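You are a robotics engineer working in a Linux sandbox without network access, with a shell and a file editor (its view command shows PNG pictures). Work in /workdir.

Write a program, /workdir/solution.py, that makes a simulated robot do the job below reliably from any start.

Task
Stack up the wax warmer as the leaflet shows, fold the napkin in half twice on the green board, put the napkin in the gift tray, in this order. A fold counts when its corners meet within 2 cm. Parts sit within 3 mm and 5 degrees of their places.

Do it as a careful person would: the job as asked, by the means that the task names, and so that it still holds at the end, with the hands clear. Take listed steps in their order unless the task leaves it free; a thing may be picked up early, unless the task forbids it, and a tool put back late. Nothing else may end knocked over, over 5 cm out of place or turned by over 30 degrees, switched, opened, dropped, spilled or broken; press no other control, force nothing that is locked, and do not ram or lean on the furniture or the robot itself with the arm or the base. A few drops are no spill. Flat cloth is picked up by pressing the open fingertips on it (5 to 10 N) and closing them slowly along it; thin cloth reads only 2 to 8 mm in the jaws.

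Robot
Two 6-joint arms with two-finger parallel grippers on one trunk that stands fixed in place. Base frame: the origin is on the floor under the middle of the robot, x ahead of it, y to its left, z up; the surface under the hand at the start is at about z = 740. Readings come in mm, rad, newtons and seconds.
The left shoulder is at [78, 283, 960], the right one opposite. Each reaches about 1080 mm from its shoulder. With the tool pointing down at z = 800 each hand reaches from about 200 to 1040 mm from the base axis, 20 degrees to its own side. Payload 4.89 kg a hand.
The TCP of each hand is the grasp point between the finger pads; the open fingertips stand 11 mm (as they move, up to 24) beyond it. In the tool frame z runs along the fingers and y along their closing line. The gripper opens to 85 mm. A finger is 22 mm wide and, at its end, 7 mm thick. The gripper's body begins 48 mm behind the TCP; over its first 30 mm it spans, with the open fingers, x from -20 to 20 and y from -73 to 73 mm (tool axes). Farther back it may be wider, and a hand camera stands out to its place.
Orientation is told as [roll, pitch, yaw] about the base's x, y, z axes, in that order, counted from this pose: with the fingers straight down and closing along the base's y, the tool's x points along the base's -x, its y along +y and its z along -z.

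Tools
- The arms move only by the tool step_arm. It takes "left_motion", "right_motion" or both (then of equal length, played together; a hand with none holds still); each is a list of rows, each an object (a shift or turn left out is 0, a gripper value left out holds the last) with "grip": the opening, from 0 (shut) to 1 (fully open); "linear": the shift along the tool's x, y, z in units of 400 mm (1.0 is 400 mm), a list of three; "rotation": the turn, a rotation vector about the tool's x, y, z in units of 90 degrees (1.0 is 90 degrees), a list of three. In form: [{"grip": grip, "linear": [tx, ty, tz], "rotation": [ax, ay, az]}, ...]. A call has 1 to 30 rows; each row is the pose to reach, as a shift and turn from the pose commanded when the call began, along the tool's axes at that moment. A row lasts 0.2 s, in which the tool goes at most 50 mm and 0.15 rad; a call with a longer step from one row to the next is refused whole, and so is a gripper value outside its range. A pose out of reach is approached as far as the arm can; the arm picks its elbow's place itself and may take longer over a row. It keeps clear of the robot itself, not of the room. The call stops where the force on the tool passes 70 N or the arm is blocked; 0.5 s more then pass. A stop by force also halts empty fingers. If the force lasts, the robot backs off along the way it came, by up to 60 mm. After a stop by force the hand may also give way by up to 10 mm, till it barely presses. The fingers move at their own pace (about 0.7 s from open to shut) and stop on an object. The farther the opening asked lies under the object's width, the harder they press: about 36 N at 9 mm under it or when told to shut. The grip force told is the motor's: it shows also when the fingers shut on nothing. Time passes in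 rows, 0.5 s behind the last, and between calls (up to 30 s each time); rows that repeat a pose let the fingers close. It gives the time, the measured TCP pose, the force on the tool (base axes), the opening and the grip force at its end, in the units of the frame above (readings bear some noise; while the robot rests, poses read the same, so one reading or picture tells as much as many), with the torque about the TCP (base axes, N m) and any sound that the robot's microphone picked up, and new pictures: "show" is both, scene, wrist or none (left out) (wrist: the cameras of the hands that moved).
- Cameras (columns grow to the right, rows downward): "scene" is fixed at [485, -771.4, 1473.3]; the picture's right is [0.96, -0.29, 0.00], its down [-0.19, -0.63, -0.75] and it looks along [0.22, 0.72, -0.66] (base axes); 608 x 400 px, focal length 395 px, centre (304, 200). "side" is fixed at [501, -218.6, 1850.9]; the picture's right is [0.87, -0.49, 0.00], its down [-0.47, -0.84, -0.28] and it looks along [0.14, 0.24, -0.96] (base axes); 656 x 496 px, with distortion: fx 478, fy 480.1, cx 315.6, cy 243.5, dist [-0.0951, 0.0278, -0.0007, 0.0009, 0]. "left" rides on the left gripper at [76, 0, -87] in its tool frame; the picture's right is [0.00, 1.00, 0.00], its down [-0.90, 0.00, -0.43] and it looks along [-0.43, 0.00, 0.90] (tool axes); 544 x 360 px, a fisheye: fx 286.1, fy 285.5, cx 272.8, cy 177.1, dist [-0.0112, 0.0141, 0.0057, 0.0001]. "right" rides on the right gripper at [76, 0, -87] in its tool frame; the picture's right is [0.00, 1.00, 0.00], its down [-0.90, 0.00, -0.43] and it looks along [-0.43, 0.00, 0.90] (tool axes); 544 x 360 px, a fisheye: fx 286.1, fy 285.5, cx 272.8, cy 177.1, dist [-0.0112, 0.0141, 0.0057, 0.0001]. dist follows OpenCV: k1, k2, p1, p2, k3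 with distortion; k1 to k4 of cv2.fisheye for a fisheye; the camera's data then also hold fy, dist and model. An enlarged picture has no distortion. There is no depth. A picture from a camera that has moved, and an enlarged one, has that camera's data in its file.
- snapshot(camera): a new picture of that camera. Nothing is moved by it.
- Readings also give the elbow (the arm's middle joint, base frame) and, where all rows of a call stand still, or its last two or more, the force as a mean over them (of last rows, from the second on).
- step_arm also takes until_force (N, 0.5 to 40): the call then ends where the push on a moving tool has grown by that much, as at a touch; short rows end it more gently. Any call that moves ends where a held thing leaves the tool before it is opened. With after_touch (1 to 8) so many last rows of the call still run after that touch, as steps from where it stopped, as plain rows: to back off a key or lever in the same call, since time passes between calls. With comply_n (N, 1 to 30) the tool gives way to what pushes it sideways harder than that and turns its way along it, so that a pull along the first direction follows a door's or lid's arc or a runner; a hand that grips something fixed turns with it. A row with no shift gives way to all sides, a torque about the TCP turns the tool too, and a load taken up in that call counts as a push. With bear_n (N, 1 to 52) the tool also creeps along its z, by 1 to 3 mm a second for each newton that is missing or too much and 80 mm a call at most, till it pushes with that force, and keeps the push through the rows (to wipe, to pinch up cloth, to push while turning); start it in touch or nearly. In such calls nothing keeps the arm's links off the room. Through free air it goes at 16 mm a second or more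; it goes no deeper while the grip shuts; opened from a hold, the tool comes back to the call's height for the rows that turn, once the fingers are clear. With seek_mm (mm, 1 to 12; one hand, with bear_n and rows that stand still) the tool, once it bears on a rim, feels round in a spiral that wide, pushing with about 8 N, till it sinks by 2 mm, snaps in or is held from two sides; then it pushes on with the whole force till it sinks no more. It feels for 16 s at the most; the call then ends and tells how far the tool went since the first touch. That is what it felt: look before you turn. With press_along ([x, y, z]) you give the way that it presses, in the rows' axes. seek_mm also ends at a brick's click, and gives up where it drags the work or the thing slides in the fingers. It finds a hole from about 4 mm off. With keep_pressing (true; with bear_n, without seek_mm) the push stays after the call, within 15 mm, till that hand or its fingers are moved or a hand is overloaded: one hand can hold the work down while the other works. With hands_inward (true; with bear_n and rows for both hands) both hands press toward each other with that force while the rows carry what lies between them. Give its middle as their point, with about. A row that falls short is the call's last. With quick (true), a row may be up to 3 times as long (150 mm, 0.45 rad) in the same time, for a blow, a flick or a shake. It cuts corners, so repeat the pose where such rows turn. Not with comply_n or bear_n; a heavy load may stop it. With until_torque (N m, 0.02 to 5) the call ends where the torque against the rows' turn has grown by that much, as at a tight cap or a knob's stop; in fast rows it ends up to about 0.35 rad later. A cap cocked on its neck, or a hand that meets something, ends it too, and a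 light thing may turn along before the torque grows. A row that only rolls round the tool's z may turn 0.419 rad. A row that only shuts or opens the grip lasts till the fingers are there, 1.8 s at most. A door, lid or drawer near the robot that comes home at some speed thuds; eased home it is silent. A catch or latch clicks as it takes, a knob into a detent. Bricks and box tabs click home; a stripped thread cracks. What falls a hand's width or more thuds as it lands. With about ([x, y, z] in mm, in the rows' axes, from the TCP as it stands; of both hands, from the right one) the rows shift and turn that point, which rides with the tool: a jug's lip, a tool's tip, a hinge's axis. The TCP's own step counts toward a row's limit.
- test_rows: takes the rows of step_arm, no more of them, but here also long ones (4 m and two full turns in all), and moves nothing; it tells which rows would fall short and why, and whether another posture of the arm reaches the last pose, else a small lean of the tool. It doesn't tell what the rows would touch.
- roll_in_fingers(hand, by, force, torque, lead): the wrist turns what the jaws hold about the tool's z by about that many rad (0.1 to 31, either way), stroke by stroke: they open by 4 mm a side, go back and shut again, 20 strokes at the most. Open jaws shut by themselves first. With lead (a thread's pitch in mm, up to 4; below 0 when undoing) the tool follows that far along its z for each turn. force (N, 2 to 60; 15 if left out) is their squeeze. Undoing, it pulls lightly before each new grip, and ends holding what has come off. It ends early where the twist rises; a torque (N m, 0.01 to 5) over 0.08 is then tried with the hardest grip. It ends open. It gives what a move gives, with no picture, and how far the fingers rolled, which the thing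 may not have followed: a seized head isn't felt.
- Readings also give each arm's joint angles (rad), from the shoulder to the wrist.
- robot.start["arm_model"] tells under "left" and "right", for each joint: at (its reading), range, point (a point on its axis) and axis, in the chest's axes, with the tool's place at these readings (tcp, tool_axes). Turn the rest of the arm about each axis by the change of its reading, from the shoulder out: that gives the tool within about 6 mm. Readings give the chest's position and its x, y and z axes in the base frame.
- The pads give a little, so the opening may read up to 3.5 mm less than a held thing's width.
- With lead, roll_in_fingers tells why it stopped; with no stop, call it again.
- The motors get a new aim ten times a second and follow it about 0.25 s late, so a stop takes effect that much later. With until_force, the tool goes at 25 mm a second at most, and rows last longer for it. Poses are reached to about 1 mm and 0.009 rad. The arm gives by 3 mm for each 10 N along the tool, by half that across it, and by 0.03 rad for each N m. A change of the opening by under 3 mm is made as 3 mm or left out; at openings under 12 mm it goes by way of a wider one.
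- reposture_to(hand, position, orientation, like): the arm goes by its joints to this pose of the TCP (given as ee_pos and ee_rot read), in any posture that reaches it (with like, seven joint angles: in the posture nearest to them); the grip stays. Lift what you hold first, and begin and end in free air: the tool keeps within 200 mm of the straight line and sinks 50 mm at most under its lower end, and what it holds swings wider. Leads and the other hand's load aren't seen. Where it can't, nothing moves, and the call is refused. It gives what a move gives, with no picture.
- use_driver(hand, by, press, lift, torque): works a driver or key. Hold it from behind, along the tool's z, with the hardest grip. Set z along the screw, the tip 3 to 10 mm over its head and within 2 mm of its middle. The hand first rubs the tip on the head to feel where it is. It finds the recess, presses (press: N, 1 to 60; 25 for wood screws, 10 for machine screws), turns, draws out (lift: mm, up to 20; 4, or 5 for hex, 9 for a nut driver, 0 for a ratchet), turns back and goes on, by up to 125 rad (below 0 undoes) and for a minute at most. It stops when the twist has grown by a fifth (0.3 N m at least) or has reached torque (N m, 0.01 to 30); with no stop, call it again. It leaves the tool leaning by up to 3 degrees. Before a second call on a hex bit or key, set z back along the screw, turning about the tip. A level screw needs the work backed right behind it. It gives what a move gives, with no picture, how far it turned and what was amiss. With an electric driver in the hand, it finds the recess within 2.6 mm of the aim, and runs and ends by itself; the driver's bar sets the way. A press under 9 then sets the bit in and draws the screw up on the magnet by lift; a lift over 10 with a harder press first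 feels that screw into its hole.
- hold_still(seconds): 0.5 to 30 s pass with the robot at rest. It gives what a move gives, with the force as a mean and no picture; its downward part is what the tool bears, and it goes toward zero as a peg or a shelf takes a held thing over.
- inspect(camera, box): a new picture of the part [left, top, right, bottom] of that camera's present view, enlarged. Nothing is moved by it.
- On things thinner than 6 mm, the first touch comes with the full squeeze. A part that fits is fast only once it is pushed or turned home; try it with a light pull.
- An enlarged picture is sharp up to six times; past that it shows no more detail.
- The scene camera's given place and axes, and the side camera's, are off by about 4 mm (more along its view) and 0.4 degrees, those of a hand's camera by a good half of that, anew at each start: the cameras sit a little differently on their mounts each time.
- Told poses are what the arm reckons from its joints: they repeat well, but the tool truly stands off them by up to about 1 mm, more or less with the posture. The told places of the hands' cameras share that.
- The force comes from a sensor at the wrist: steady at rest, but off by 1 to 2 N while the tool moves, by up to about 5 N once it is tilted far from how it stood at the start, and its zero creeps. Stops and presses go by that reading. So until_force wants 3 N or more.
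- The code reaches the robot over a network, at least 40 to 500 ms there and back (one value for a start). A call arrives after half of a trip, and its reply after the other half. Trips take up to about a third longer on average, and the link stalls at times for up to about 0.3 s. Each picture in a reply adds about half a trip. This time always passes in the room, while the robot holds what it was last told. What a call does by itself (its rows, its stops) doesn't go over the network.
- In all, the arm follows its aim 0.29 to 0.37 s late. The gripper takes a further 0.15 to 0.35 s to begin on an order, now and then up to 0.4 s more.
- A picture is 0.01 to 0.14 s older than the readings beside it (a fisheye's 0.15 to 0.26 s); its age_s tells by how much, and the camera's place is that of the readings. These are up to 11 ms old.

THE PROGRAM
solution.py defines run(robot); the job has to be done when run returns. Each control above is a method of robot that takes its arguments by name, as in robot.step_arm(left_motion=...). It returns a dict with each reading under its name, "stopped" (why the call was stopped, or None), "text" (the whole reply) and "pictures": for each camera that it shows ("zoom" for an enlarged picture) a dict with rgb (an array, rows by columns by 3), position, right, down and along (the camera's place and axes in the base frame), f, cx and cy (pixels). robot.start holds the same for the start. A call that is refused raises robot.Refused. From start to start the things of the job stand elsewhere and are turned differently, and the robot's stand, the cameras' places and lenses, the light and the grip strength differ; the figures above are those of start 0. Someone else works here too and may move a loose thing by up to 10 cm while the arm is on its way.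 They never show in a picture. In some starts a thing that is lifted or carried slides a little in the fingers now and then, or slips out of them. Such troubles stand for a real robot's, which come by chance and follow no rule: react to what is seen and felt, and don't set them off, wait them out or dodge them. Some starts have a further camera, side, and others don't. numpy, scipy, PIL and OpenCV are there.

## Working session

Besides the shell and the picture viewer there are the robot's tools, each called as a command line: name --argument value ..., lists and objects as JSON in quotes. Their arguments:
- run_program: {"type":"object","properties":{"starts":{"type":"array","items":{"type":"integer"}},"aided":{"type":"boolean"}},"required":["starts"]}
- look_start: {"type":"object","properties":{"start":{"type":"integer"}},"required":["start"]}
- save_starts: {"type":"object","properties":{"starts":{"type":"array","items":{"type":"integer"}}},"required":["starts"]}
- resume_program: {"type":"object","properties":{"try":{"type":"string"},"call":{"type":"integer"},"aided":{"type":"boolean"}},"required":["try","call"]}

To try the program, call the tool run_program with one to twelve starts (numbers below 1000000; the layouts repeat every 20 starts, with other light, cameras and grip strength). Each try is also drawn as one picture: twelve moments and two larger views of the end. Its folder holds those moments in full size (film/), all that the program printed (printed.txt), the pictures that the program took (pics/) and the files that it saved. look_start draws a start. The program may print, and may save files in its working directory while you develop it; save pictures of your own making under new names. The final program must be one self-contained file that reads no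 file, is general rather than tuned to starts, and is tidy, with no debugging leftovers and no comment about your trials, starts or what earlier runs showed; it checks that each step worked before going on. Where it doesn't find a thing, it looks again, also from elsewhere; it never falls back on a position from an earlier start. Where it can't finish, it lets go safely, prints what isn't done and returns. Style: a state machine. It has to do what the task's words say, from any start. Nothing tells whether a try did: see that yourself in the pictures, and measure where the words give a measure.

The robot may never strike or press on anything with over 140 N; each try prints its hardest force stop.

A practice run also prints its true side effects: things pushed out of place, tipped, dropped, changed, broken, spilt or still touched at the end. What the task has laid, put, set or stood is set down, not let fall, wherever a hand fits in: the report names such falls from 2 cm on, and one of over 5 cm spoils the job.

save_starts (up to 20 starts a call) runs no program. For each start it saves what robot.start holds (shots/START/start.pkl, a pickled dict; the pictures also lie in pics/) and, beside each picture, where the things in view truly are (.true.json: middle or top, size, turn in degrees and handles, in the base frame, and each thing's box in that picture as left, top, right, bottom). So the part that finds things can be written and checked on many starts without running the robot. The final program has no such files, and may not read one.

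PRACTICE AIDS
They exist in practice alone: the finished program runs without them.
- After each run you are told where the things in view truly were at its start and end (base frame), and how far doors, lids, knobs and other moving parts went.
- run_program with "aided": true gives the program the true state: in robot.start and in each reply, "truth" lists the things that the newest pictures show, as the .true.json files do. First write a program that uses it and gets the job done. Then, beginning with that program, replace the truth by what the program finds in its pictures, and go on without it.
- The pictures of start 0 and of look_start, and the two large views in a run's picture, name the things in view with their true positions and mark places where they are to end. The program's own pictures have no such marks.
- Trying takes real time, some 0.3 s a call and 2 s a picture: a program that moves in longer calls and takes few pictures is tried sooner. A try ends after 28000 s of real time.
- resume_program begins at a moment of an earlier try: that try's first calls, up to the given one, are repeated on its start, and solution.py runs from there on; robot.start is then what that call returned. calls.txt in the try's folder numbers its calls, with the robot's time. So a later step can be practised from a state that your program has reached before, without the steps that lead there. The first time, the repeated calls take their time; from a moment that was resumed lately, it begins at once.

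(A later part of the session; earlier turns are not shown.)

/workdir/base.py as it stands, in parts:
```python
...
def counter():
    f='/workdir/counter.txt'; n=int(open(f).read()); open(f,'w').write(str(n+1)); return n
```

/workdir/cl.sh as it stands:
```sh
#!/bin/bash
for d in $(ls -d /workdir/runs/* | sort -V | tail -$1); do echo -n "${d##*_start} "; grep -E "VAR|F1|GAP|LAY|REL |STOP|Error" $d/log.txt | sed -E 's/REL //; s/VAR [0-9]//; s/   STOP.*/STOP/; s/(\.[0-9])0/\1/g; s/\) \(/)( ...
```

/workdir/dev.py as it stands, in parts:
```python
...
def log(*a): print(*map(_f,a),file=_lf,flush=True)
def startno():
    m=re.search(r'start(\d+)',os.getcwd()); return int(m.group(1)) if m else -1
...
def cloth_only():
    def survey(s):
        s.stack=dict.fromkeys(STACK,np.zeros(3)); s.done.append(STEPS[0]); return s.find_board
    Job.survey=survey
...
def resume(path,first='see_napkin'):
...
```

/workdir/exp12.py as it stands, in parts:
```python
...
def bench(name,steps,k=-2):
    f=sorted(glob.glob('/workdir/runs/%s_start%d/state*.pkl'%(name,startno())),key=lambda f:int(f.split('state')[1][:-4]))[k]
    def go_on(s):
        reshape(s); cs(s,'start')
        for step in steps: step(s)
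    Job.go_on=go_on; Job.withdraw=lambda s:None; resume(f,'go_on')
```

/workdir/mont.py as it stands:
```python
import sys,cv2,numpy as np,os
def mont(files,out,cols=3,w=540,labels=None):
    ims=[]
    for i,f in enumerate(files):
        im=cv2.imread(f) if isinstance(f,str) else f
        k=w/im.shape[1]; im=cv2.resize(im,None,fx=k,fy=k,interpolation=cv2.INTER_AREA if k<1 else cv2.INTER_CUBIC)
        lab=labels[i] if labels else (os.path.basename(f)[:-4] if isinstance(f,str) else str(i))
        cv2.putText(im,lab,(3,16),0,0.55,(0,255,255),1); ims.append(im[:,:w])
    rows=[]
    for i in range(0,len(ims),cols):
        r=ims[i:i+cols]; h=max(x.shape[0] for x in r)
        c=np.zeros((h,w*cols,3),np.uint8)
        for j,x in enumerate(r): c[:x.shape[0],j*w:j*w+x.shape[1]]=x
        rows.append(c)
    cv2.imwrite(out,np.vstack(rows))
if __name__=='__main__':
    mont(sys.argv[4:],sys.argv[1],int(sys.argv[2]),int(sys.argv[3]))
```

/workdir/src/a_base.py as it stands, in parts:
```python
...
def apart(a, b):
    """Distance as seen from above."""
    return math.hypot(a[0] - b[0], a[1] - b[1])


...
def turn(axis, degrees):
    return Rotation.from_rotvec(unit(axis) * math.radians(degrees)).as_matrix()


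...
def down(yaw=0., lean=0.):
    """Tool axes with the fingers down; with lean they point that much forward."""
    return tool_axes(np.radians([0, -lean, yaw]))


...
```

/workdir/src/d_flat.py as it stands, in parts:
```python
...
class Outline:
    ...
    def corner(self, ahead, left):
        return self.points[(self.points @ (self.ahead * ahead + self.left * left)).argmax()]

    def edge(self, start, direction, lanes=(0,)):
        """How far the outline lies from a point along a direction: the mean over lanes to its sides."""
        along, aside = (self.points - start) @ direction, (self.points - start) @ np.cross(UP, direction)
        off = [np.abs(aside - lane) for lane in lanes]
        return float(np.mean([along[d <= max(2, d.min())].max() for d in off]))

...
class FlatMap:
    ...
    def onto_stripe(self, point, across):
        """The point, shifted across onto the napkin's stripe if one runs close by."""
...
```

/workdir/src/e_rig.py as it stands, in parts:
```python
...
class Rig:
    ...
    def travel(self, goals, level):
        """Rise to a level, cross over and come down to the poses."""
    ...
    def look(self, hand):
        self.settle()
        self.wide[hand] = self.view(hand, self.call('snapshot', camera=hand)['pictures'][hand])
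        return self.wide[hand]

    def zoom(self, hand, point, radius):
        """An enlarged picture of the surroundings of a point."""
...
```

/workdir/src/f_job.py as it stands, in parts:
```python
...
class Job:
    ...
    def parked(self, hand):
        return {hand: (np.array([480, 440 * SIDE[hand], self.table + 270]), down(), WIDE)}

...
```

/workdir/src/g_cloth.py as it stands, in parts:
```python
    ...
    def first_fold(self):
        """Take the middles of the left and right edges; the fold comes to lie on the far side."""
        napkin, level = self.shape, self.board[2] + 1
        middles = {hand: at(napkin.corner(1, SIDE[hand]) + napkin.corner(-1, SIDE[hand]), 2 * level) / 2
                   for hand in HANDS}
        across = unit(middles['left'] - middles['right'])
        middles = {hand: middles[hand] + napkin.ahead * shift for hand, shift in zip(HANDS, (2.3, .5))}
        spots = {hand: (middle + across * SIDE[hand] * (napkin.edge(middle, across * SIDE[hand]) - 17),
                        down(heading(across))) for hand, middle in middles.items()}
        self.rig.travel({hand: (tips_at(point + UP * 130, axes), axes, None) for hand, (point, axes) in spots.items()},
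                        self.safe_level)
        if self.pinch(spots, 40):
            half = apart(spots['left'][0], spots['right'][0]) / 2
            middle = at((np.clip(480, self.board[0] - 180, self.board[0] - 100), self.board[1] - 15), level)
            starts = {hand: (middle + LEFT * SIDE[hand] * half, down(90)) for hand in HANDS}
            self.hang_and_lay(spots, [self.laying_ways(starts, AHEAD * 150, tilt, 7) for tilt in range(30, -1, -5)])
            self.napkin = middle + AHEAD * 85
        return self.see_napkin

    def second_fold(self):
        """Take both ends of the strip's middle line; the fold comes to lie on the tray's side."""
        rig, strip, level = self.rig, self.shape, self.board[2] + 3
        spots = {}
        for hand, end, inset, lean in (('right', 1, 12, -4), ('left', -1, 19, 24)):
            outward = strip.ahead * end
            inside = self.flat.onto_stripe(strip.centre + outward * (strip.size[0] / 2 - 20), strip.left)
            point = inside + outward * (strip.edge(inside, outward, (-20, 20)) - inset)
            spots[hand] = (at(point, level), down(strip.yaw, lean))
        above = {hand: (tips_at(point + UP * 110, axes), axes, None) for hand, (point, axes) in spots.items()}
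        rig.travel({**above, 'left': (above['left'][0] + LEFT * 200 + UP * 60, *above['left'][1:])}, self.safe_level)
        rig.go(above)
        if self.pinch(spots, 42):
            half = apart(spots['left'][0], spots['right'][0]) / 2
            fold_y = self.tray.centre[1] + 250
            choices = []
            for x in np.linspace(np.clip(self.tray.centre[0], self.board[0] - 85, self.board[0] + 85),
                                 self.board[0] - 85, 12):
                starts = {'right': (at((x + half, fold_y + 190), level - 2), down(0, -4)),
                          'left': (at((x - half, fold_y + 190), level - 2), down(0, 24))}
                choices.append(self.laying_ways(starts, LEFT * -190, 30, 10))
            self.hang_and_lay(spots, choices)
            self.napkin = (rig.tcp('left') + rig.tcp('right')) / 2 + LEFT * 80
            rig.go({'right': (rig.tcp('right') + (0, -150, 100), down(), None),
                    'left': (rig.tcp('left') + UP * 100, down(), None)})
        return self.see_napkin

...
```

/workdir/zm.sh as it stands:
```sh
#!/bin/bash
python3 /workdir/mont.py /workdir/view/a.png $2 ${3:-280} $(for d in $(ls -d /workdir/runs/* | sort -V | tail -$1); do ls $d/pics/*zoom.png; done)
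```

```bash
cd /workdir; for d in runs/091_*; do echo -n "${d##*_start}:$(ls $d | grep state | sed 's/state//; s/.pkl//' | sort -n | sed -n 2p) "; done; python3 - <<'E'
p='src/g_cloth.py'; s=open(p).read()
a=s[s.index("        for hand, end, inset, lean in (('right', 1, 12, -4)"):s.index("            spots[hand] = (at(point, level), down(strip.yaw, lean))")]
s=s.replace(a,"""        for hand, end, inset, aside, lean in (('right', 1, FI, FY, -4), ('left', -1, NI, NY, 24)):
            outward = strip.ahead * end
            inside = self.flat.onto_stripe(strip.centre + outward * (strip.size[0] / 2 - 20), strip.left)
            point = inside + outward * (strip.edge(inside, outward, (-20, 20)) - inset) + strip.left * aside
""")
open(p,'w').write(s)
E
cat > solution.py <<'E'
import glob,sys
exec(''.join(open(f).read() for f in sorted(glob.glob('/workdir/src/*.py'))))
exec(open('/workdir/dev.py').read())
for _e in (12,14): exec(open('/workdir/exp%d.py'%_e).read())
FI=12; FY=1; NI=21; NY=2.5
Job.MOST_VISITS=6; from_strip('091')
E
cat >> exp14.py <<'E'
def from_strip(name,k=1):
    f=sorted(glob.glob('/workdir/runs/%s_start%d/state*.pkl'%(name,startno())),key=lambda f:int(f.split('state')[1][:-4]))[k]
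    Job.withdraw=lambda s:None; resume(f,'see_napkin')
E
```

```text
1142:76 1144:116 1147:116 1149:78 1151:76 1153:76 1154:76 1155:77 1156:76 1157:76 
```

resume_program --try "091_start1147" --call 116 --aided true

```text
start 1147: the program ran to its end; ended at 383 s after 104 calls; force stops 0; side effects: none; picture: runs/093_start1147/film.png
truly, at the start (base frame, mm): warmer foot middle [636.0, 286.0, 750.0], turned -152.0 degrees; tealight cup middle [746.0, 153.0, 749.0], turned -97.0 degrees; tealight middle [785.0, 236.0, 756.0], turned 50.0 degrees; warmer sleeve middle [760.0, 330.0, 775.0], turned -53.0 degrees; copper collar middle [746.0, 481.0, 749.0], turned 53.0 degrees; melting dish middle [876.0, 267.0, 750.0], turned 101.0 degrees; wax tart middle [632.0, 447.0, 748.0], turned -145.0 degrees; pierced dome middle [875.0, 364.0, 760.0], turned 10.0 degrees; napkin middle [780.0, -79.0, 744.0], its own corners [[626.0, 58.0, 745.0], [642.0, -222.0, 745.0], [925.0, -212.0, 745.0], [909.0, 69.0, 745.0]], 100% lying open; green board top [760.0, -70.0, 744.0], turned -90.0 degrees; gift tray top [787.0, -393.0, 745.0], turned -84.0 degrees; gift tray middle [787.0, -393.0, 751.0], turned -84.0 degrees
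truly, at the end (base frame, mm): warmer foot middle [672.0, 368.0, 750.0], turned -152.0 degrees; tealight cup middle [746.0, 153.0, 749.0], turned -97.0 degrees; tealight middle [785.0, 236.0, 756.0], turned 50.0 degrees; warmer sleeve middle [760.0, 330.0, 775.0], turned -53.0 degrees; copper collar middle [746.0, 481.0, 749.0], turned 53.0 degrees; melting dish middle [876.0, 267.0, 750.0], turned 101.0 degrees; wax tart middle [632.0, 447.0, 748.0], turned -145.0 degrees; pierced dome middle [875.0, 364.0, 760.0], turned 10.0 degrees; napkin middle [795.0, -397.0, 749.0], its own corners [[739.0, -327.0, 749.0], [732.0, -317.0, 746.0], [743.0, -309.0, 746.0], [752.0, -324.0, 748.0]], 29% lying open; green board top [760.0, -70.0, 744.0], turned -90.0 degrees; gift tray top [787.0, -393.0, 745.0], turned -84.0 degrees; gift tray middle [787.0, -393.0, 751.0], turned -84.0 degrees; wax tablet middle [755.0, 670.0, 789.0], turned -82.0 degrees
Done: stack the wax warmer
Done: fold the napkin twice
Done: put the napkin in the gift tray
```

resume_program --try "091_start1154" --call 76 --aided true

```text
start 1154: the program ran to its end; ended at 347 s after 104 calls; force stops 0; side effects: none; picture: runs/094_start1154/film.png
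truly, at the start (base frame, mm): warmer foot middle [737.0, 162.0, 750.0], turned 81.0 degrees; tealight cup middle [613.0, 452.0, 749.0], turned 75.0 degrees; tealight middle [766.0, 309.0, 756.0], turned 24.0 degrees; warmer sleeve middle [699.0, 422.0, 775.0], turned 98.0 degrees; copper collar middle [596.0, 174.0, 749.0], turned -145.0 degrees; melting dish middle [835.0, 428.0, 750.0], turned 110.0 degrees; wax tart middle [662.0, 325.0, 748.0], turned -92.0 degrees; pierced dome middle [852.0, 287.0, 760.0], turned -63.0 degrees; napkin middle [694.0, -66.0, 744.0], its own corners [[545.0, 76.0, 745.0], [551.0, -205.0, 745.0], [835.0, -203.0, 745.0], [828.0, 78.0, 745.0]], 100% lying open; green board top [710.0, -70.0, 744.0], turned -90.0 degrees; gift tray top [761.0, -380.0, 745.0], turned -94.0 degrees; gift tray middle [761.0, -380.0, 751.0], turned -94.0 degrees; wax tablet middle [705.0, 670.0, 789.0], turned -82.0 degrees
truly, at the end (base frame, mm): warmer foot middle [737.0, 162.0, 750.0], turned 81.0 degrees; tealight cup middle [613.0, 452.0, 749.0], turned 75.0 degrees; tealight middle [766.0, 309.0, 756.0], turned 24.0 degrees; warmer sleeve middle [699.0, 422.0, 775.0], turned 98.0 degrees; copper collar middle [596.0, 174.0, 749.0], turned -145.0 degrees; melting dish middle [835.0, 428.0, 750.0], turned 110.0 degrees; wax tart middle [662.0, 325.0, 748.0], turned -92.0 degrees; pierced dome middle [852.0, 287.0, 760.0], turned -63.0 degrees; napkin middle [766.0, -395.0, 749.0], its own corners [[720.0, -322.0, 749.0], [712.0, -308.0, 746.0], [721.0, -302.0, 746.0], [727.0, -318.0, 748.0]], 29% lying open; green board top [710.0, -70.0, 744.0], turned -90.0 degrees; gift tray top [761.0, -380.0, 745.0], turned -94.0 degrees; gift tray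 middle [761.0, -380.0, 751.0], turned -94.0 degrees; wax tablet middle [705.0, 670.0, 789.0], turned -82.0 degrees; folded class t-shirt middle [752.0, 677.0, 771.0], turned -89.0 degrees; folded class t-shirt middle [744.0, 669.0, 750.0], turned -91.0 degrees
Done: stack the wax warmer
Done: fold the napkin twice
Done: put the napkin in the gift tray
```

resume_program --try "091_start1153" --call 76 --aided true

```text
start 1153: the program ran to its end; ended at 390 s after 104 calls; force stops 0; side effects: none; picture: runs/095_start1153/film.png
truly, at the start (base frame, mm): warmer foot middle [763.0, 259.0, 750.0], turned -79.0 degrees; tealight cup middle [645.0, 275.0, 749.0], turned 24.0 degrees; tealight middle [970.0, 331.0, 756.0], turned 123.0 degrees; warmer sleeve middle [681.0, 406.0, 775.0], turned -102.0 degrees; copper collar middle [864.0, 216.0, 749.0], turned -91.0 degrees; melting dish middle [862.0, 313.0, 750.0], turned 92.0 degrees; wax tart middle [861.0, 447.0, 748.0], turned 42.0 degrees; pierced dome middle [955.0, 425.0, 760.0], turned 161.0 degrees; napkin middle [736.0, -41.0, 744.0], its own corners [[593.0, 108.0, 745.0], [587.0, -173.0, 745.0], [870.0, -185.0, 745.0], [876.0, 97.0, 745.0]], 100% lying open; green board top [760.0, -20.0, 744.0], turned -90.0 degrees; gift tray top [707.0, -343.0, 745.0], turned -87.0 degrees; gift tray middle [707.0, -343.0, 751.0], turned -87.0 degrees
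truly, at the end (base frame, mm): warmer foot middle [763.0, 259.0, 750.0], turned -79.0 degrees; tealight cup middle [645.0, 275.0, 749.0], turned 24.0 degrees; tealight middle [970.0, 331.0, 756.0], turned 123.0 degrees; warmer sleeve middle [681.0, 406.0, 775.0], turned -102.0 degrees; copper collar middle [864.0, 216.0, 749.0], turned -91.0 degrees; melting dish middle [862.0, 313.0, 750.0], turned 92.0 degrees; wax tart middle [861.0, 447.0, 748.0], turned 42.0 degrees; pierced dome middle [955.0, 425.0, 760.0], turned 161.0 degrees; napkin middle [720.0, -350.0, 749.0], its own corners [[678.0, -276.0, 749.0], [666.0, -267.0, 746.0], [682.0, -254.0, 746.0], [690.0, -265.0, 748.0]], 29% lying open; green board top [760.0, -20.0, 744.0], turned -90.0 degrees; gift tray top [707.0, -343.0, 745.0], turned -87.0 degrees; gift tray middle [707.0, -343.0, 751.0], turned -87.0 degrees
Done: stack the wax warmer
Done: fold the napkin twice
Done: put the napkin in the gift tray
```

resume_program --try "091_start1151" --call 76 --aided true

```text
start 1151: the program ran to its end; ended at 392 s after 104 calls; force stops 0; side effects: none; picture: runs/096_start1151/film.png
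truly, at the start (base frame, mm): warmer foot middle [735.0, 266.0, 750.0], turned 47.0 degrees; tealight cup middle [675.0, 430.0, 749.0], turned -20.0 degrees; tealight middle [937.0, 512.0, 756.0], turned 103.0 degrees; warmer sleeve middle [665.0, 515.0, 775.0], turned -119.0 degrees; copper collar middle [874.0, 277.0, 749.0], turned 70.0 degrees; melting dish middle [787.0, 411.0, 750.0], turned -56.0 degrees; wax tart middle [609.0, 394.0, 748.0], turned 169.0 degrees; pierced dome middle [900.0, 426.0, 760.0], turned -139.0 degrees; napkin middle [732.0, 6.0, 744.0], its own corners [[588.0, 154.0, 745.0], [584.0, -128.0, 745.0], [868.0, -137.0, 745.0], [871.0, 145.0, 745.0]], 100% lying open; green board top [760.0, 30.0, 744.0], turned -90.0 degrees; gift tray top [743.0, -293.0, 745.0], turned -94.0 degrees; gift tray middle [743.0, -293.0, 751.0], turned -94.0 degrees
truly, at the end (base frame, mm): warmer foot middle [735.0, 266.0, 750.0], turned 47.0 degrees; tealight cup middle [675.0, 430.0, 749.0], turned -20.0 degrees; tealight middle [937.0, 512.0, 756.0], turned 103.0 degrees; warmer sleeve middle [665.0, 515.0, 775.0], turned -119.0 degrees; copper collar middle [874.0, 277.0, 749.0], turned 70.0 degrees; melting dish middle [787.0, 411.0, 750.0], turned -56.0 degrees; wax tart middle [609.0, 394.0, 748.0], turned 169.0 degrees; pierced dome middle [900.0, 426.0, 760.0], turned -139.0 degrees; napkin middle [745.0, -304.0, 750.0], its own corners [[701.0, -233.0, 748.0], [689.0, -213.0, 746.0], [697.0, -210.0, 746.0], [709.0, -235.0, 748.0]], 30% lying open; green board top [760.0, 30.0, 744.0], turned -90.0 degrees; gift tray top [743.0, -293.0, 745.0], turned -94.0 degrees; gift tray middle [743.0, -293.0, 751.0], turned -94.0 degrees
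Done: stack the wax warmer
Done: fold the napkin twice
Done: put the napkin in the gift tray
```

```bash
cd /workdir; bash cl.sh 4 260
```

```text
1147 F1 (-4,3)(0,4)|g1.6 5.7|(-11,0)(7,-4)(-5,-16)=18|(-8,2)(-7,3)(-20,-6)=21|g2.1|x (-9,0)(-7,3)(-19,-6)=20|T(-13,-3)(-9,15)(-20,7)=21|T(-13,-3)(-9,15)(-20,7)=21|
1154 F1 (-7,2)(1,3)|g2.0 5.6|(-9,1)(16,-4)(7,-15)=25|(-7,-1)(-6,4)(-16,-5)=17|g2.3|x (-7,-1)(-6,4)(-16,-5)=17|T(-7,-4)(-6,16)(-15,10)=20|T(-7,-4)(-6,16)(-15,10)=20|
1153 F1 (-9,2)(-2,2)|g2.1 5.2|(-9,0)(17,-2)(5,-16)=26|(-8,-1)(1,3)(-14,-7)=18|g4.4|x (-7,0)(1,4)(-14,-8)=19|T(-12,-11)(-8,11)(-24,-2)=24|T(-12,-11)(-8,11)(-24,-2)=24|
1151 F1 (-4,2)(-1,3)|g1.7 6.0|(-9,1)(8,-6)(0,-14)=18|(-5,3)(-3,2)(-13,-4)=14|g1.9|x (-5,3)(-4,1)(-13,-4)=14|T(-8,2)(-12,25)(-20,22)=30|T(-8,2)(-12,25)(-20,22)=30|
```

```bash
cd /workdir; cat >> exp14.py <<'E'
def loop_view(s):
    rig,n=s.rig,s.shape; p=at(n.corner(-1,-1),s.board[2]+4)
    rig.travel({'left':(at(p+(-105,15,0),s.table+48),down(0,62),WIDE)},s.safe_level); rig.look('left'); rig.zoom('left',p+(20,25,0),55)
    rig.travel(s.parked('left'),s.safe_level)
    p=at(n.centre-n.left*73,s.board[2]+4); ax=turn(AHEAD,55)@down(90)
    rig.travel({'right':(at(p+(0,-120,0),s.table+70),ax,WIDE)},s.safe_level); rig.look('right'); rig.zoom('right',p,95)
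    rig.travel(s.parked('right'),s.safe_level)
E
cat > solution.py <<'E'
import glob,sys
exec(''.join(open(f).read() for f in sorted(glob.glob('/workdir/src/*.py'))))
exec(open('/workdir/dev.py').read())
for _e in (12,14): exec(open('/workdir/exp%d.py'%_e).read())
FI=12; FY=1; NI=21; NY=2.5
bench('091',[loop_view],2)
E
```

```text
(no output)
```

resume_program --try "091_start1147" --call 150 --aided true

```text
start 1147: the program ran to its end; ended at 293 s after 26 calls; force stops 0; side effects: none; picture: runs/097_start1147/film.png
truly, at the start (base frame, mm): warmer foot middle [636.0, 286.0, 750.0], turned -152.0 degrees; tealight cup middle [746.0, 153.0, 749.0], turned -97.0 degrees; tealight middle [785.0, 236.0, 756.0], turned 50.0 degrees; warmer sleeve middle [760.0, 330.0, 775.0], turned -53.0 degrees; copper collar middle [746.0, 481.0, 749.0], turned 53.0 degrees; melting dish middle [876.0, 267.0, 750.0], turned 101.0 degrees; wax tart middle [632.0, 447.0, 748.0], turned -145.0 degrees; pierced dome middle [875.0, 364.0, 760.0], turned 10.0 degrees; napkin middle [780.0, -79.0, 744.0], its own corners [[626.0, 58.0, 745.0], [642.0, -222.0, 745.0], [925.0, -212.0, 745.0], [909.0, 69.0, 745.0]], 100% lying open; green board top [760.0, -70.0, 744.0], turned -90.0 degrees; gift tray top [787.0, -393.0, 745.0], turned -84.0 degrees; gift tray middle [787.0, -393.0, 751.0], turned -84.0 degrees
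truly, at the end (base frame, mm): warmer foot middle [672.0, 368.0, 750.0], turned -152.0 degrees; tealight cup middle [746.0, 153.0, 749.0], turned -97.0 degrees; tealight middle [785.0, 236.0, 756.0], turned 50.0 degrees; warmer sleeve middle [760.0, 330.0, 775.0], turned -53.0 degrees; copper collar middle [746.0, 481.0, 749.0], turned 53.0 degrees; melting dish middle [876.0, 267.0, 750.0], turned 101.0 degrees; wax tart middle [632.0, 447.0, 748.0], turned -145.0 degrees; pierced dome middle [875.0, 364.0, 760.0], turned 10.0 degrees; napkin middle [788.0, -88.0, 749.0], its own corners [[718.0, -15.0, 747.0], [717.0, -31.0, 745.0], [728.0, -20.0, 745.0], [726.0, -15.0, 746.0]], 26% lying open; green board top [760.0, -70.0, 744.0], turned -90.0 degrees; gift tray top [787.0, -393.0, 745.0], turned -84.0 degrees; gift tray middle [787.0, -393.0, 751.0], turned -84.0 degrees; wax tablet middle [755.0, 670.0, 789.0], turned -82.0 degrees
Done: stack the wax warmer
NOT DONE: fold the napkin twice
NOT DONE: put the napkin in the gift tray
```

resume_program --try "091_start1156" --call 110 --aided true

```text
start 1156: the program ran to its end; ended at 248 s after 26 calls; force stops 0; side effects: none; picture: runs/098_start1156/film.png
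truly, at the start (base frame, mm): warmer foot middle [668.0, 347.0, 750.0], turned -86.0 degrees; tealight cup middle [579.0, 318.0, 749.0], turned 88.0 degrees; tealight middle [921.0, 334.0, 756.0], turned -96.0 degrees; warmer sleeve middle [734.0, 468.0, 775.0], turned -57.0 degrees; copper collar middle [832.0, 344.0, 749.0], turned -3.0 degrees; melting dish middle [836.0, 455.0, 750.0], turned -35.0 degrees; wax tart middle [626.0, 496.0, 748.0], turned -145.0 degrees; pierced dome middle [692.0, 604.0, 760.0], turned 0.0 degrees; napkin middle [702.0, 68.0, 744.0], its own corners [[565.0, 222.0, 745.0], [548.0, -59.0, 745.0], [831.0, -81.0, 745.0], [848.0, 200.0, 745.0]], 100% lying open; green board top [710.0, 80.0, 744.0], turned -90.0 degrees; gift tray top [674.0, -230.0, 745.0], turned -86.0 degrees; gift tray middle [674.0, -230.0, 751.0], turned -86.0 degrees
truly, at the end (base frame, mm): warmer foot middle [668.0, 347.0, 750.0], turned -86.0 degrees; tealight cup middle [579.0, 318.0, 749.0], turned 88.0 degrees; tealight middle [921.0, 334.0, 756.0], turned -96.0 degrees; warmer sleeve middle [734.0, 468.0, 775.0], turned -57.0 degrees; copper collar middle [832.0, 344.0, 749.0], turned -3.0 degrees; melting dish middle [836.0, 455.0, 750.0], turned -35.0 degrees; wax tart middle [626.0, 496.0, 748.0], turned -145.0 degrees; pierced dome middle [692.0, 604.0, 760.0], turned 0.0 degrees; napkin middle [675.0, 78.0, 747.0], its own corners [[600.0, 150.0, 746.0], [609.0, 138.0, 745.0], [618.0, 148.0, 745.0], [609.0, 150.0, 746.0]], 27% lying open; green board top [710.0, 80.0, 744.0], turned -90.0 degrees; gift tray top [674.0, -230.0, 745.0], turned -86.0 degrees; gift tray middle [674.0, -230.0, 751.0], turned -86.0 degrees
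Done: stack the wax warmer
NOT DONE: fold the napkin twice
NOT DONE: put the napkin in the gift tray
```

```bash
cd /workdir; bash zm.sh 2 2 600
```

```text
(no output)
```

View /workdir/view/a.png

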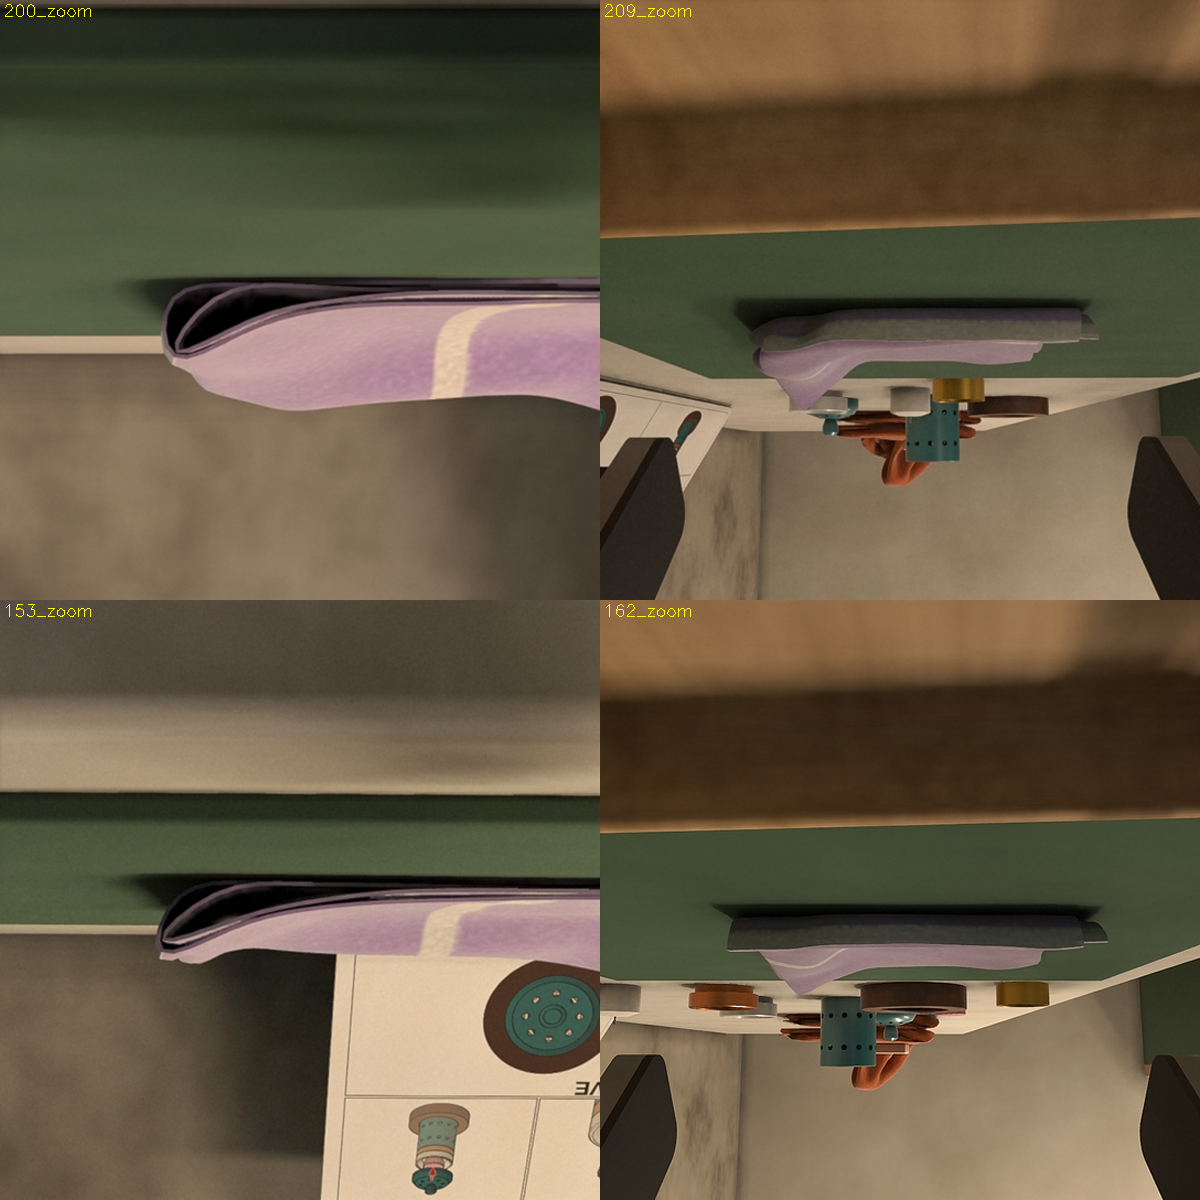

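```bash
cd /workdir; grep -n "def nxt" -A4 exp13.py; python3 - <<'E'
p='src/g_cloth.py'; s=open(p).read()
def rep(a,b):
    global s
    assert s.count(a)==1,a
    s=s.replace(a,b)
rep("""            half = apart(spots['left'][0], spots['right'][0]) / 2
            fold_y =""","""            half = apart(spots['left'][0], spots['right'][0]) / 2 + TE / 2
            fold_y =""")
rep("""np.linspace(np.clip(self.tray.centre[0], self.board[0] - 85, self.board[0] + 85),
""","""np.linspace(np.clip(self.tray.centre[0], self.board[0] - 85, min(self.board[0] + 85, strip.centre[0] + XS)),
""")
open(p,'w').write(s)
E
cat >> exp14.py <<'E'
def nxt(V):
    i=int(open('/workdir/counter.txt').read()); open('/workdir/counter.txt','w').write(str(i+1)); v=V[i%len(V)]; globals().update(v); log('VAR 0',str(v).replace(' ','')); return v
def fold_only(name,k=1,stroke=True):
    f=sorted(glob.glob('/workdir/runs/%s_start%d/state*.pkl'%(name,startno())),key=lambda f:int(f.split('state')[1][:-4]))[k]
    def to_tray(s): log('LAY',*[l.split()[3] for l in open('log.txt') if 'outline napkin' in l][1:])
    Job.to_tray=to_tray; Job.withdraw=lambda s:None; resume(f,'see_napkin')
    _lc=Job.let_cloth_go; _dr=Job.draw
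    def dr(s,ways):
        e0=[s.rig.tcp(h) for h in ways]; _dr(s,ways); log('LAY e',*[s.rig.tcp(h)-ways[h][-1][0] for h in ways],'Fx',*[s.rig.readings[h+'_wrist_force'][0] for h in ways],'g',*[s.rig.gap(h) for h in ways])
    Job.draw=dr
E
echo 0 > counter.txt; cat > solution.py <<'E'
import glob,sys
exec(''.join(open(f).read() for f in sorted(glob.glob('/workdir/src/*.py'))))
exec(open('/workdir/dev.py').read())
for _e in (12,14): exec(open('/workdir/exp%d.py'%_e).read())
FI=12; FY=0; NI=20; NY=2; TE=0; XS=999
nxt([dict(FI=8),dict(XS=0),dict(TE=3)])
fold_only('091')
E
```

```text
56:def nxt(V):
57-    k=int(open('/workdir/counter.txt').read()); open('/workdir/counter.txt','w').write(str(k+1)); return V[k%len(V)]
58-def proll(s,p0,p1,h0,h1,floor=None,gap=0,yaw=0):
59-    rig,n=s.rig,s.shape; axes=down(n.yaw+yaw); floor=s.board[2] if floor is None else floor
60-    m=at(n.centre+n.ahead*n.edge(n.centre,n.ahead,(-40,-30))-n.left*n.edge(n.centre,-n.left,(30,40)),floor)
```

resume_program --try "091_start1147" --call 116 --aided true

```text
start 1147: the program ran to its end; ended at 302 s after 55 calls; force stops 0; side effects: none; picture: runs/099_start1147/film.png
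truly, at the start (base frame, mm): warmer foot middle [636.0, 286.0, 750.0], turned -152.0 degrees; tealight cup middle [746.0, 153.0, 749.0], turned -97.0 degrees; tealight middle [785.0, 236.0, 756.0], turned 50.0 degrees; warmer sleeve middle [760.0, 330.0, 775.0], turned -53.0 degrees; copper collar middle [746.0, 481.0, 749.0], turned 53.0 degrees; melting dish middle [876.0, 267.0, 750.0], turned 101.0 degrees; wax tart middle [632.0, 447.0, 748.0], turned -145.0 degrees; pierced dome middle [875.0, 364.0, 760.0], turned 10.0 degrees; napkin middle [780.0, -79.0, 744.0], its own corners [[626.0, 58.0, 745.0], [642.0, -222.0, 745.0], [925.0, -212.0, 745.0], [909.0, 69.0, 745.0]], 100% lying open; green board top [760.0, -70.0, 744.0], turned -90.0 degrees; gift tray top [787.0, -393.0, 745.0], turned -84.0 degrees; gift tray middle [787.0, -393.0, 751.0], turned -84.0 degrees
truly, at the end (base frame, mm): warmer foot middle [672.0, 368.0, 750.0], turned -152.0 degrees; tealight cup middle [746.0, 153.0, 749.0], turned -97.0 degrees; tealight middle [785.0, 236.0, 756.0], turned 50.0 degrees; warmer sleeve middle [760.0, 330.0, 775.0], turned -53.0 degrees; copper collar middle [746.0, 481.0, 749.0], turned 53.0 degrees; melting dish middle [876.0, 267.0, 750.0], turned 101.0 degrees; wax tart middle [632.0, 447.0, 748.0], turned -145.0 degrees; pierced dome middle [875.0, 364.0, 760.0], turned 10.0 degrees; napkin middle [789.0, -93.0, 747.0], its own corners [[721.0, -18.0, 747.0], [724.0, -26.0, 745.0], [733.0, -19.0, 745.0], [729.0, -19.0, 746.0]], 28% lying open; green board top [760.0, -70.0, 744.0], turned -90.0 degrees; gift tray top [787.0, -393.0, 745.0], turned -84.0 degrees; gift tray middle [787.0, -393.0, 751.0], turned -84.0 degrees
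Done: stack the wax warmer
Done: fold the napkin twice
NOT DONE: put the napkin in the gift tray
```

resume_program --try "091_start1147" --call 116 --aided true

```text
start 1147: the program ran to its end; ended at 295 s after 55 calls; force stops 0; side effects: none; picture: runs/100_start1147/film.png
truly, at the start (base frame, mm): warmer foot middle [636.0, 286.0, 750.0], turned -152.0 degrees; tealight cup middle [746.0, 153.0, 749.0], turned -97.0 degrees; tealight middle [785.0, 236.0, 756.0], turned 50.0 degrees; warmer sleeve middle [760.0, 330.0, 775.0], turned -53.0 degrees; copper collar middle [746.0, 481.0, 749.0], turned 53.0 degrees; melting dish middle [876.0, 267.0, 750.0], turned 101.0 degrees; wax tart middle [632.0, 447.0, 748.0], turned -145.0 degrees; pierced dome middle [875.0, 364.0, 760.0], turned 10.0 degrees; napkin middle [780.0, -79.0, 744.0], its own corners [[626.0, 58.0, 745.0], [642.0, -222.0, 745.0], [925.0, -212.0, 745.0], [909.0, 69.0, 745.0]], 100% lying open; green board top [760.0, -70.0, 744.0], turned -90.0 degrees; gift tray top [787.0, -393.0, 745.0], turned -84.0 degrees; gift tray middle [787.0, -393.0, 751.0], turned -84.0 degrees
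truly, at the end (base frame, mm): warmer foot middle [672.0, 368.0, 750.0], turned -152.0 degrees; tealight cup middle [746.0, 153.0, 749.0], turned -97.0 degrees; tealight middle [785.0, 236.0, 756.0], turned 50.0 degrees; warmer sleeve middle [760.0, 330.0, 775.0], turned -53.0 degrees; copper collar middle [746.0, 481.0, 749.0], turned 53.0 degrees; melting dish middle [876.0, 267.0, 750.0], turned 101.0 degrees; wax tart middle [632.0, 447.0, 748.0], turned -145.0 degrees; pierced dome middle [875.0, 364.0, 760.0], turned 10.0 degrees; napkin middle [681.0, -103.0, 748.0], its own corners [[630.0, -24.0, 748.0], [625.0, -26.0, 745.0], [631.0, -21.0, 745.0], [635.0, -23.0, 747.0]], 28% lying open; green board top [760.0, -70.0, 744.0], turned -90.0 degrees; gift tray top [787.0, -393.0, 745.0], turned -84.0 degrees; gift tray middle [787.0, -393.0, 751.0], turned -84.0 degrees
Done: stack the wax warmer
Done: fold the napkin twice
NOT DONE: put the napkin in the gift tray
```

resume_program --try "091_start1147" --call 116 --aided true

```text
start 1147: the program ran to its end; ended at 299 s after 55 calls; force stops 0; side effects: none; picture: runs/101_start1147/film.png
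truly, at the start (base frame, mm): warmer foot middle [636.0, 286.0, 750.0], turned -152.0 degrees; tealight cup middle [746.0, 153.0, 749.0], turned -97.0 degrees; tealight middle [785.0, 236.0, 756.0], turned 50.0 degrees; warmer sleeve middle [760.0, 330.0, 775.0], turned -53.0 degrees; copper collar middle [746.0, 481.0, 749.0], turned 53.0 degrees; melting dish middle [876.0, 267.0, 750.0], turned 101.0 degrees; wax tart middle [632.0, 447.0, 748.0], turned -145.0 degrees; pierced dome middle [875.0, 364.0, 760.0], turned 10.0 degrees; napkin middle [780.0, -79.0, 744.0], its own corners [[626.0, 58.0, 745.0], [642.0, -222.0, 745.0], [925.0, -212.0, 745.0], [909.0, 69.0, 745.0]], 100% lying open; green board top [760.0, -70.0, 744.0], turned -90.0 degrees; gift tray top [787.0, -393.0, 745.0], turned -84.0 degrees; gift tray middle [787.0, -393.0, 751.0], turned -84.0 degrees
truly, at the end (base frame, mm): warmer foot middle [672.0, 368.0, 750.0], turned -152.0 degrees; tealight cup middle [746.0, 153.0, 749.0], turned -97.0 degrees; tealight middle [785.0, 236.0, 756.0], turned 50.0 degrees; warmer sleeve middle [760.0, 330.0, 775.0], turned -53.0 degrees; copper collar middle [746.0, 481.0, 749.0], turned 53.0 degrees; melting dish middle [876.0, 267.0, 750.0], turned 101.0 degrees; wax tart middle [632.0, 447.0, 748.0], turned -145.0 degrees; pierced dome middle [875.0, 364.0, 760.0], turned 10.0 degrees; napkin middle [789.0, -93.0, 747.0], its own corners [[717.0, -21.0, 747.0], [723.0, -26.0, 745.0], [732.0, -21.0, 745.0], [727.0, -20.0, 746.0]], 27% lying open; green board top [760.0, -70.0, 744.0], turned -90.0 degrees; gift tray top [787.0, -393.0, 745.0], turned -84.0 degrees; gift tray middle [787.0, -393.0, 751.0], turned -84.0 degrees
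Done: stack the wax warmer
Done: fold the napkin twice
NOT DONE: put the napkin in the gift tray
```

```bash
cd /workdir; bash cl.sh 3 300
```

```text
1147  {FI:8}|F1 (-4,3)(0,4)|g2.9 5.7|LAY e (-0.5,0.2,-0.9)(-0.3,0.2,0.4) Fx -0.1 1.4 g 2.9 4.7|(-9,0)(9,-4)(1,-12)=18|(-8,1)(4,0)(-5,-7)=12|LAY (151.1,145.2)(149.7,144.8)|
1147  {XS:0}|F1 (-4,3)(0,4)|g2.1 6.0|LAY e (0.5,0.3,-0.6)(-0.8,1.3,-1.4) Fx -0.2 1.4 g 2.1 3.1|(-9,0)(15,-5)(10,-11)=25|(-5,-1)(-4,2)(-10,-3)=10|LAY (159.0,146.1)(149.8,149.5)|
1147  {TE:3}|F1 (-4,3)(0,4)|g5.2 6.5|LAY e (-0.0,0.8,-1.3)(0.3,0.7,-1.1) Fx -1.8 3.0 g 2.9 3.1|(-11,-2)(9,-5)(1,-12)=20|(-10,-1)(5,-1)(-4,-6)=15|LAY (153.0,146.0)(149.3,144.3)|
```

```bash
cd /workdir; cat > solution.py <<'E'
import glob,sys
exec(''.join(open(f).read() for f in sorted(glob.glob('/workdir/src/*.py'))))
exec(open('/workdir/dev.py').read())
FI=8; FY=0; NI=20; NY=2; TE=2; XS=999
Job.MOST_VISITS=6; cloth_only()
E
```

```text
(no output)
```

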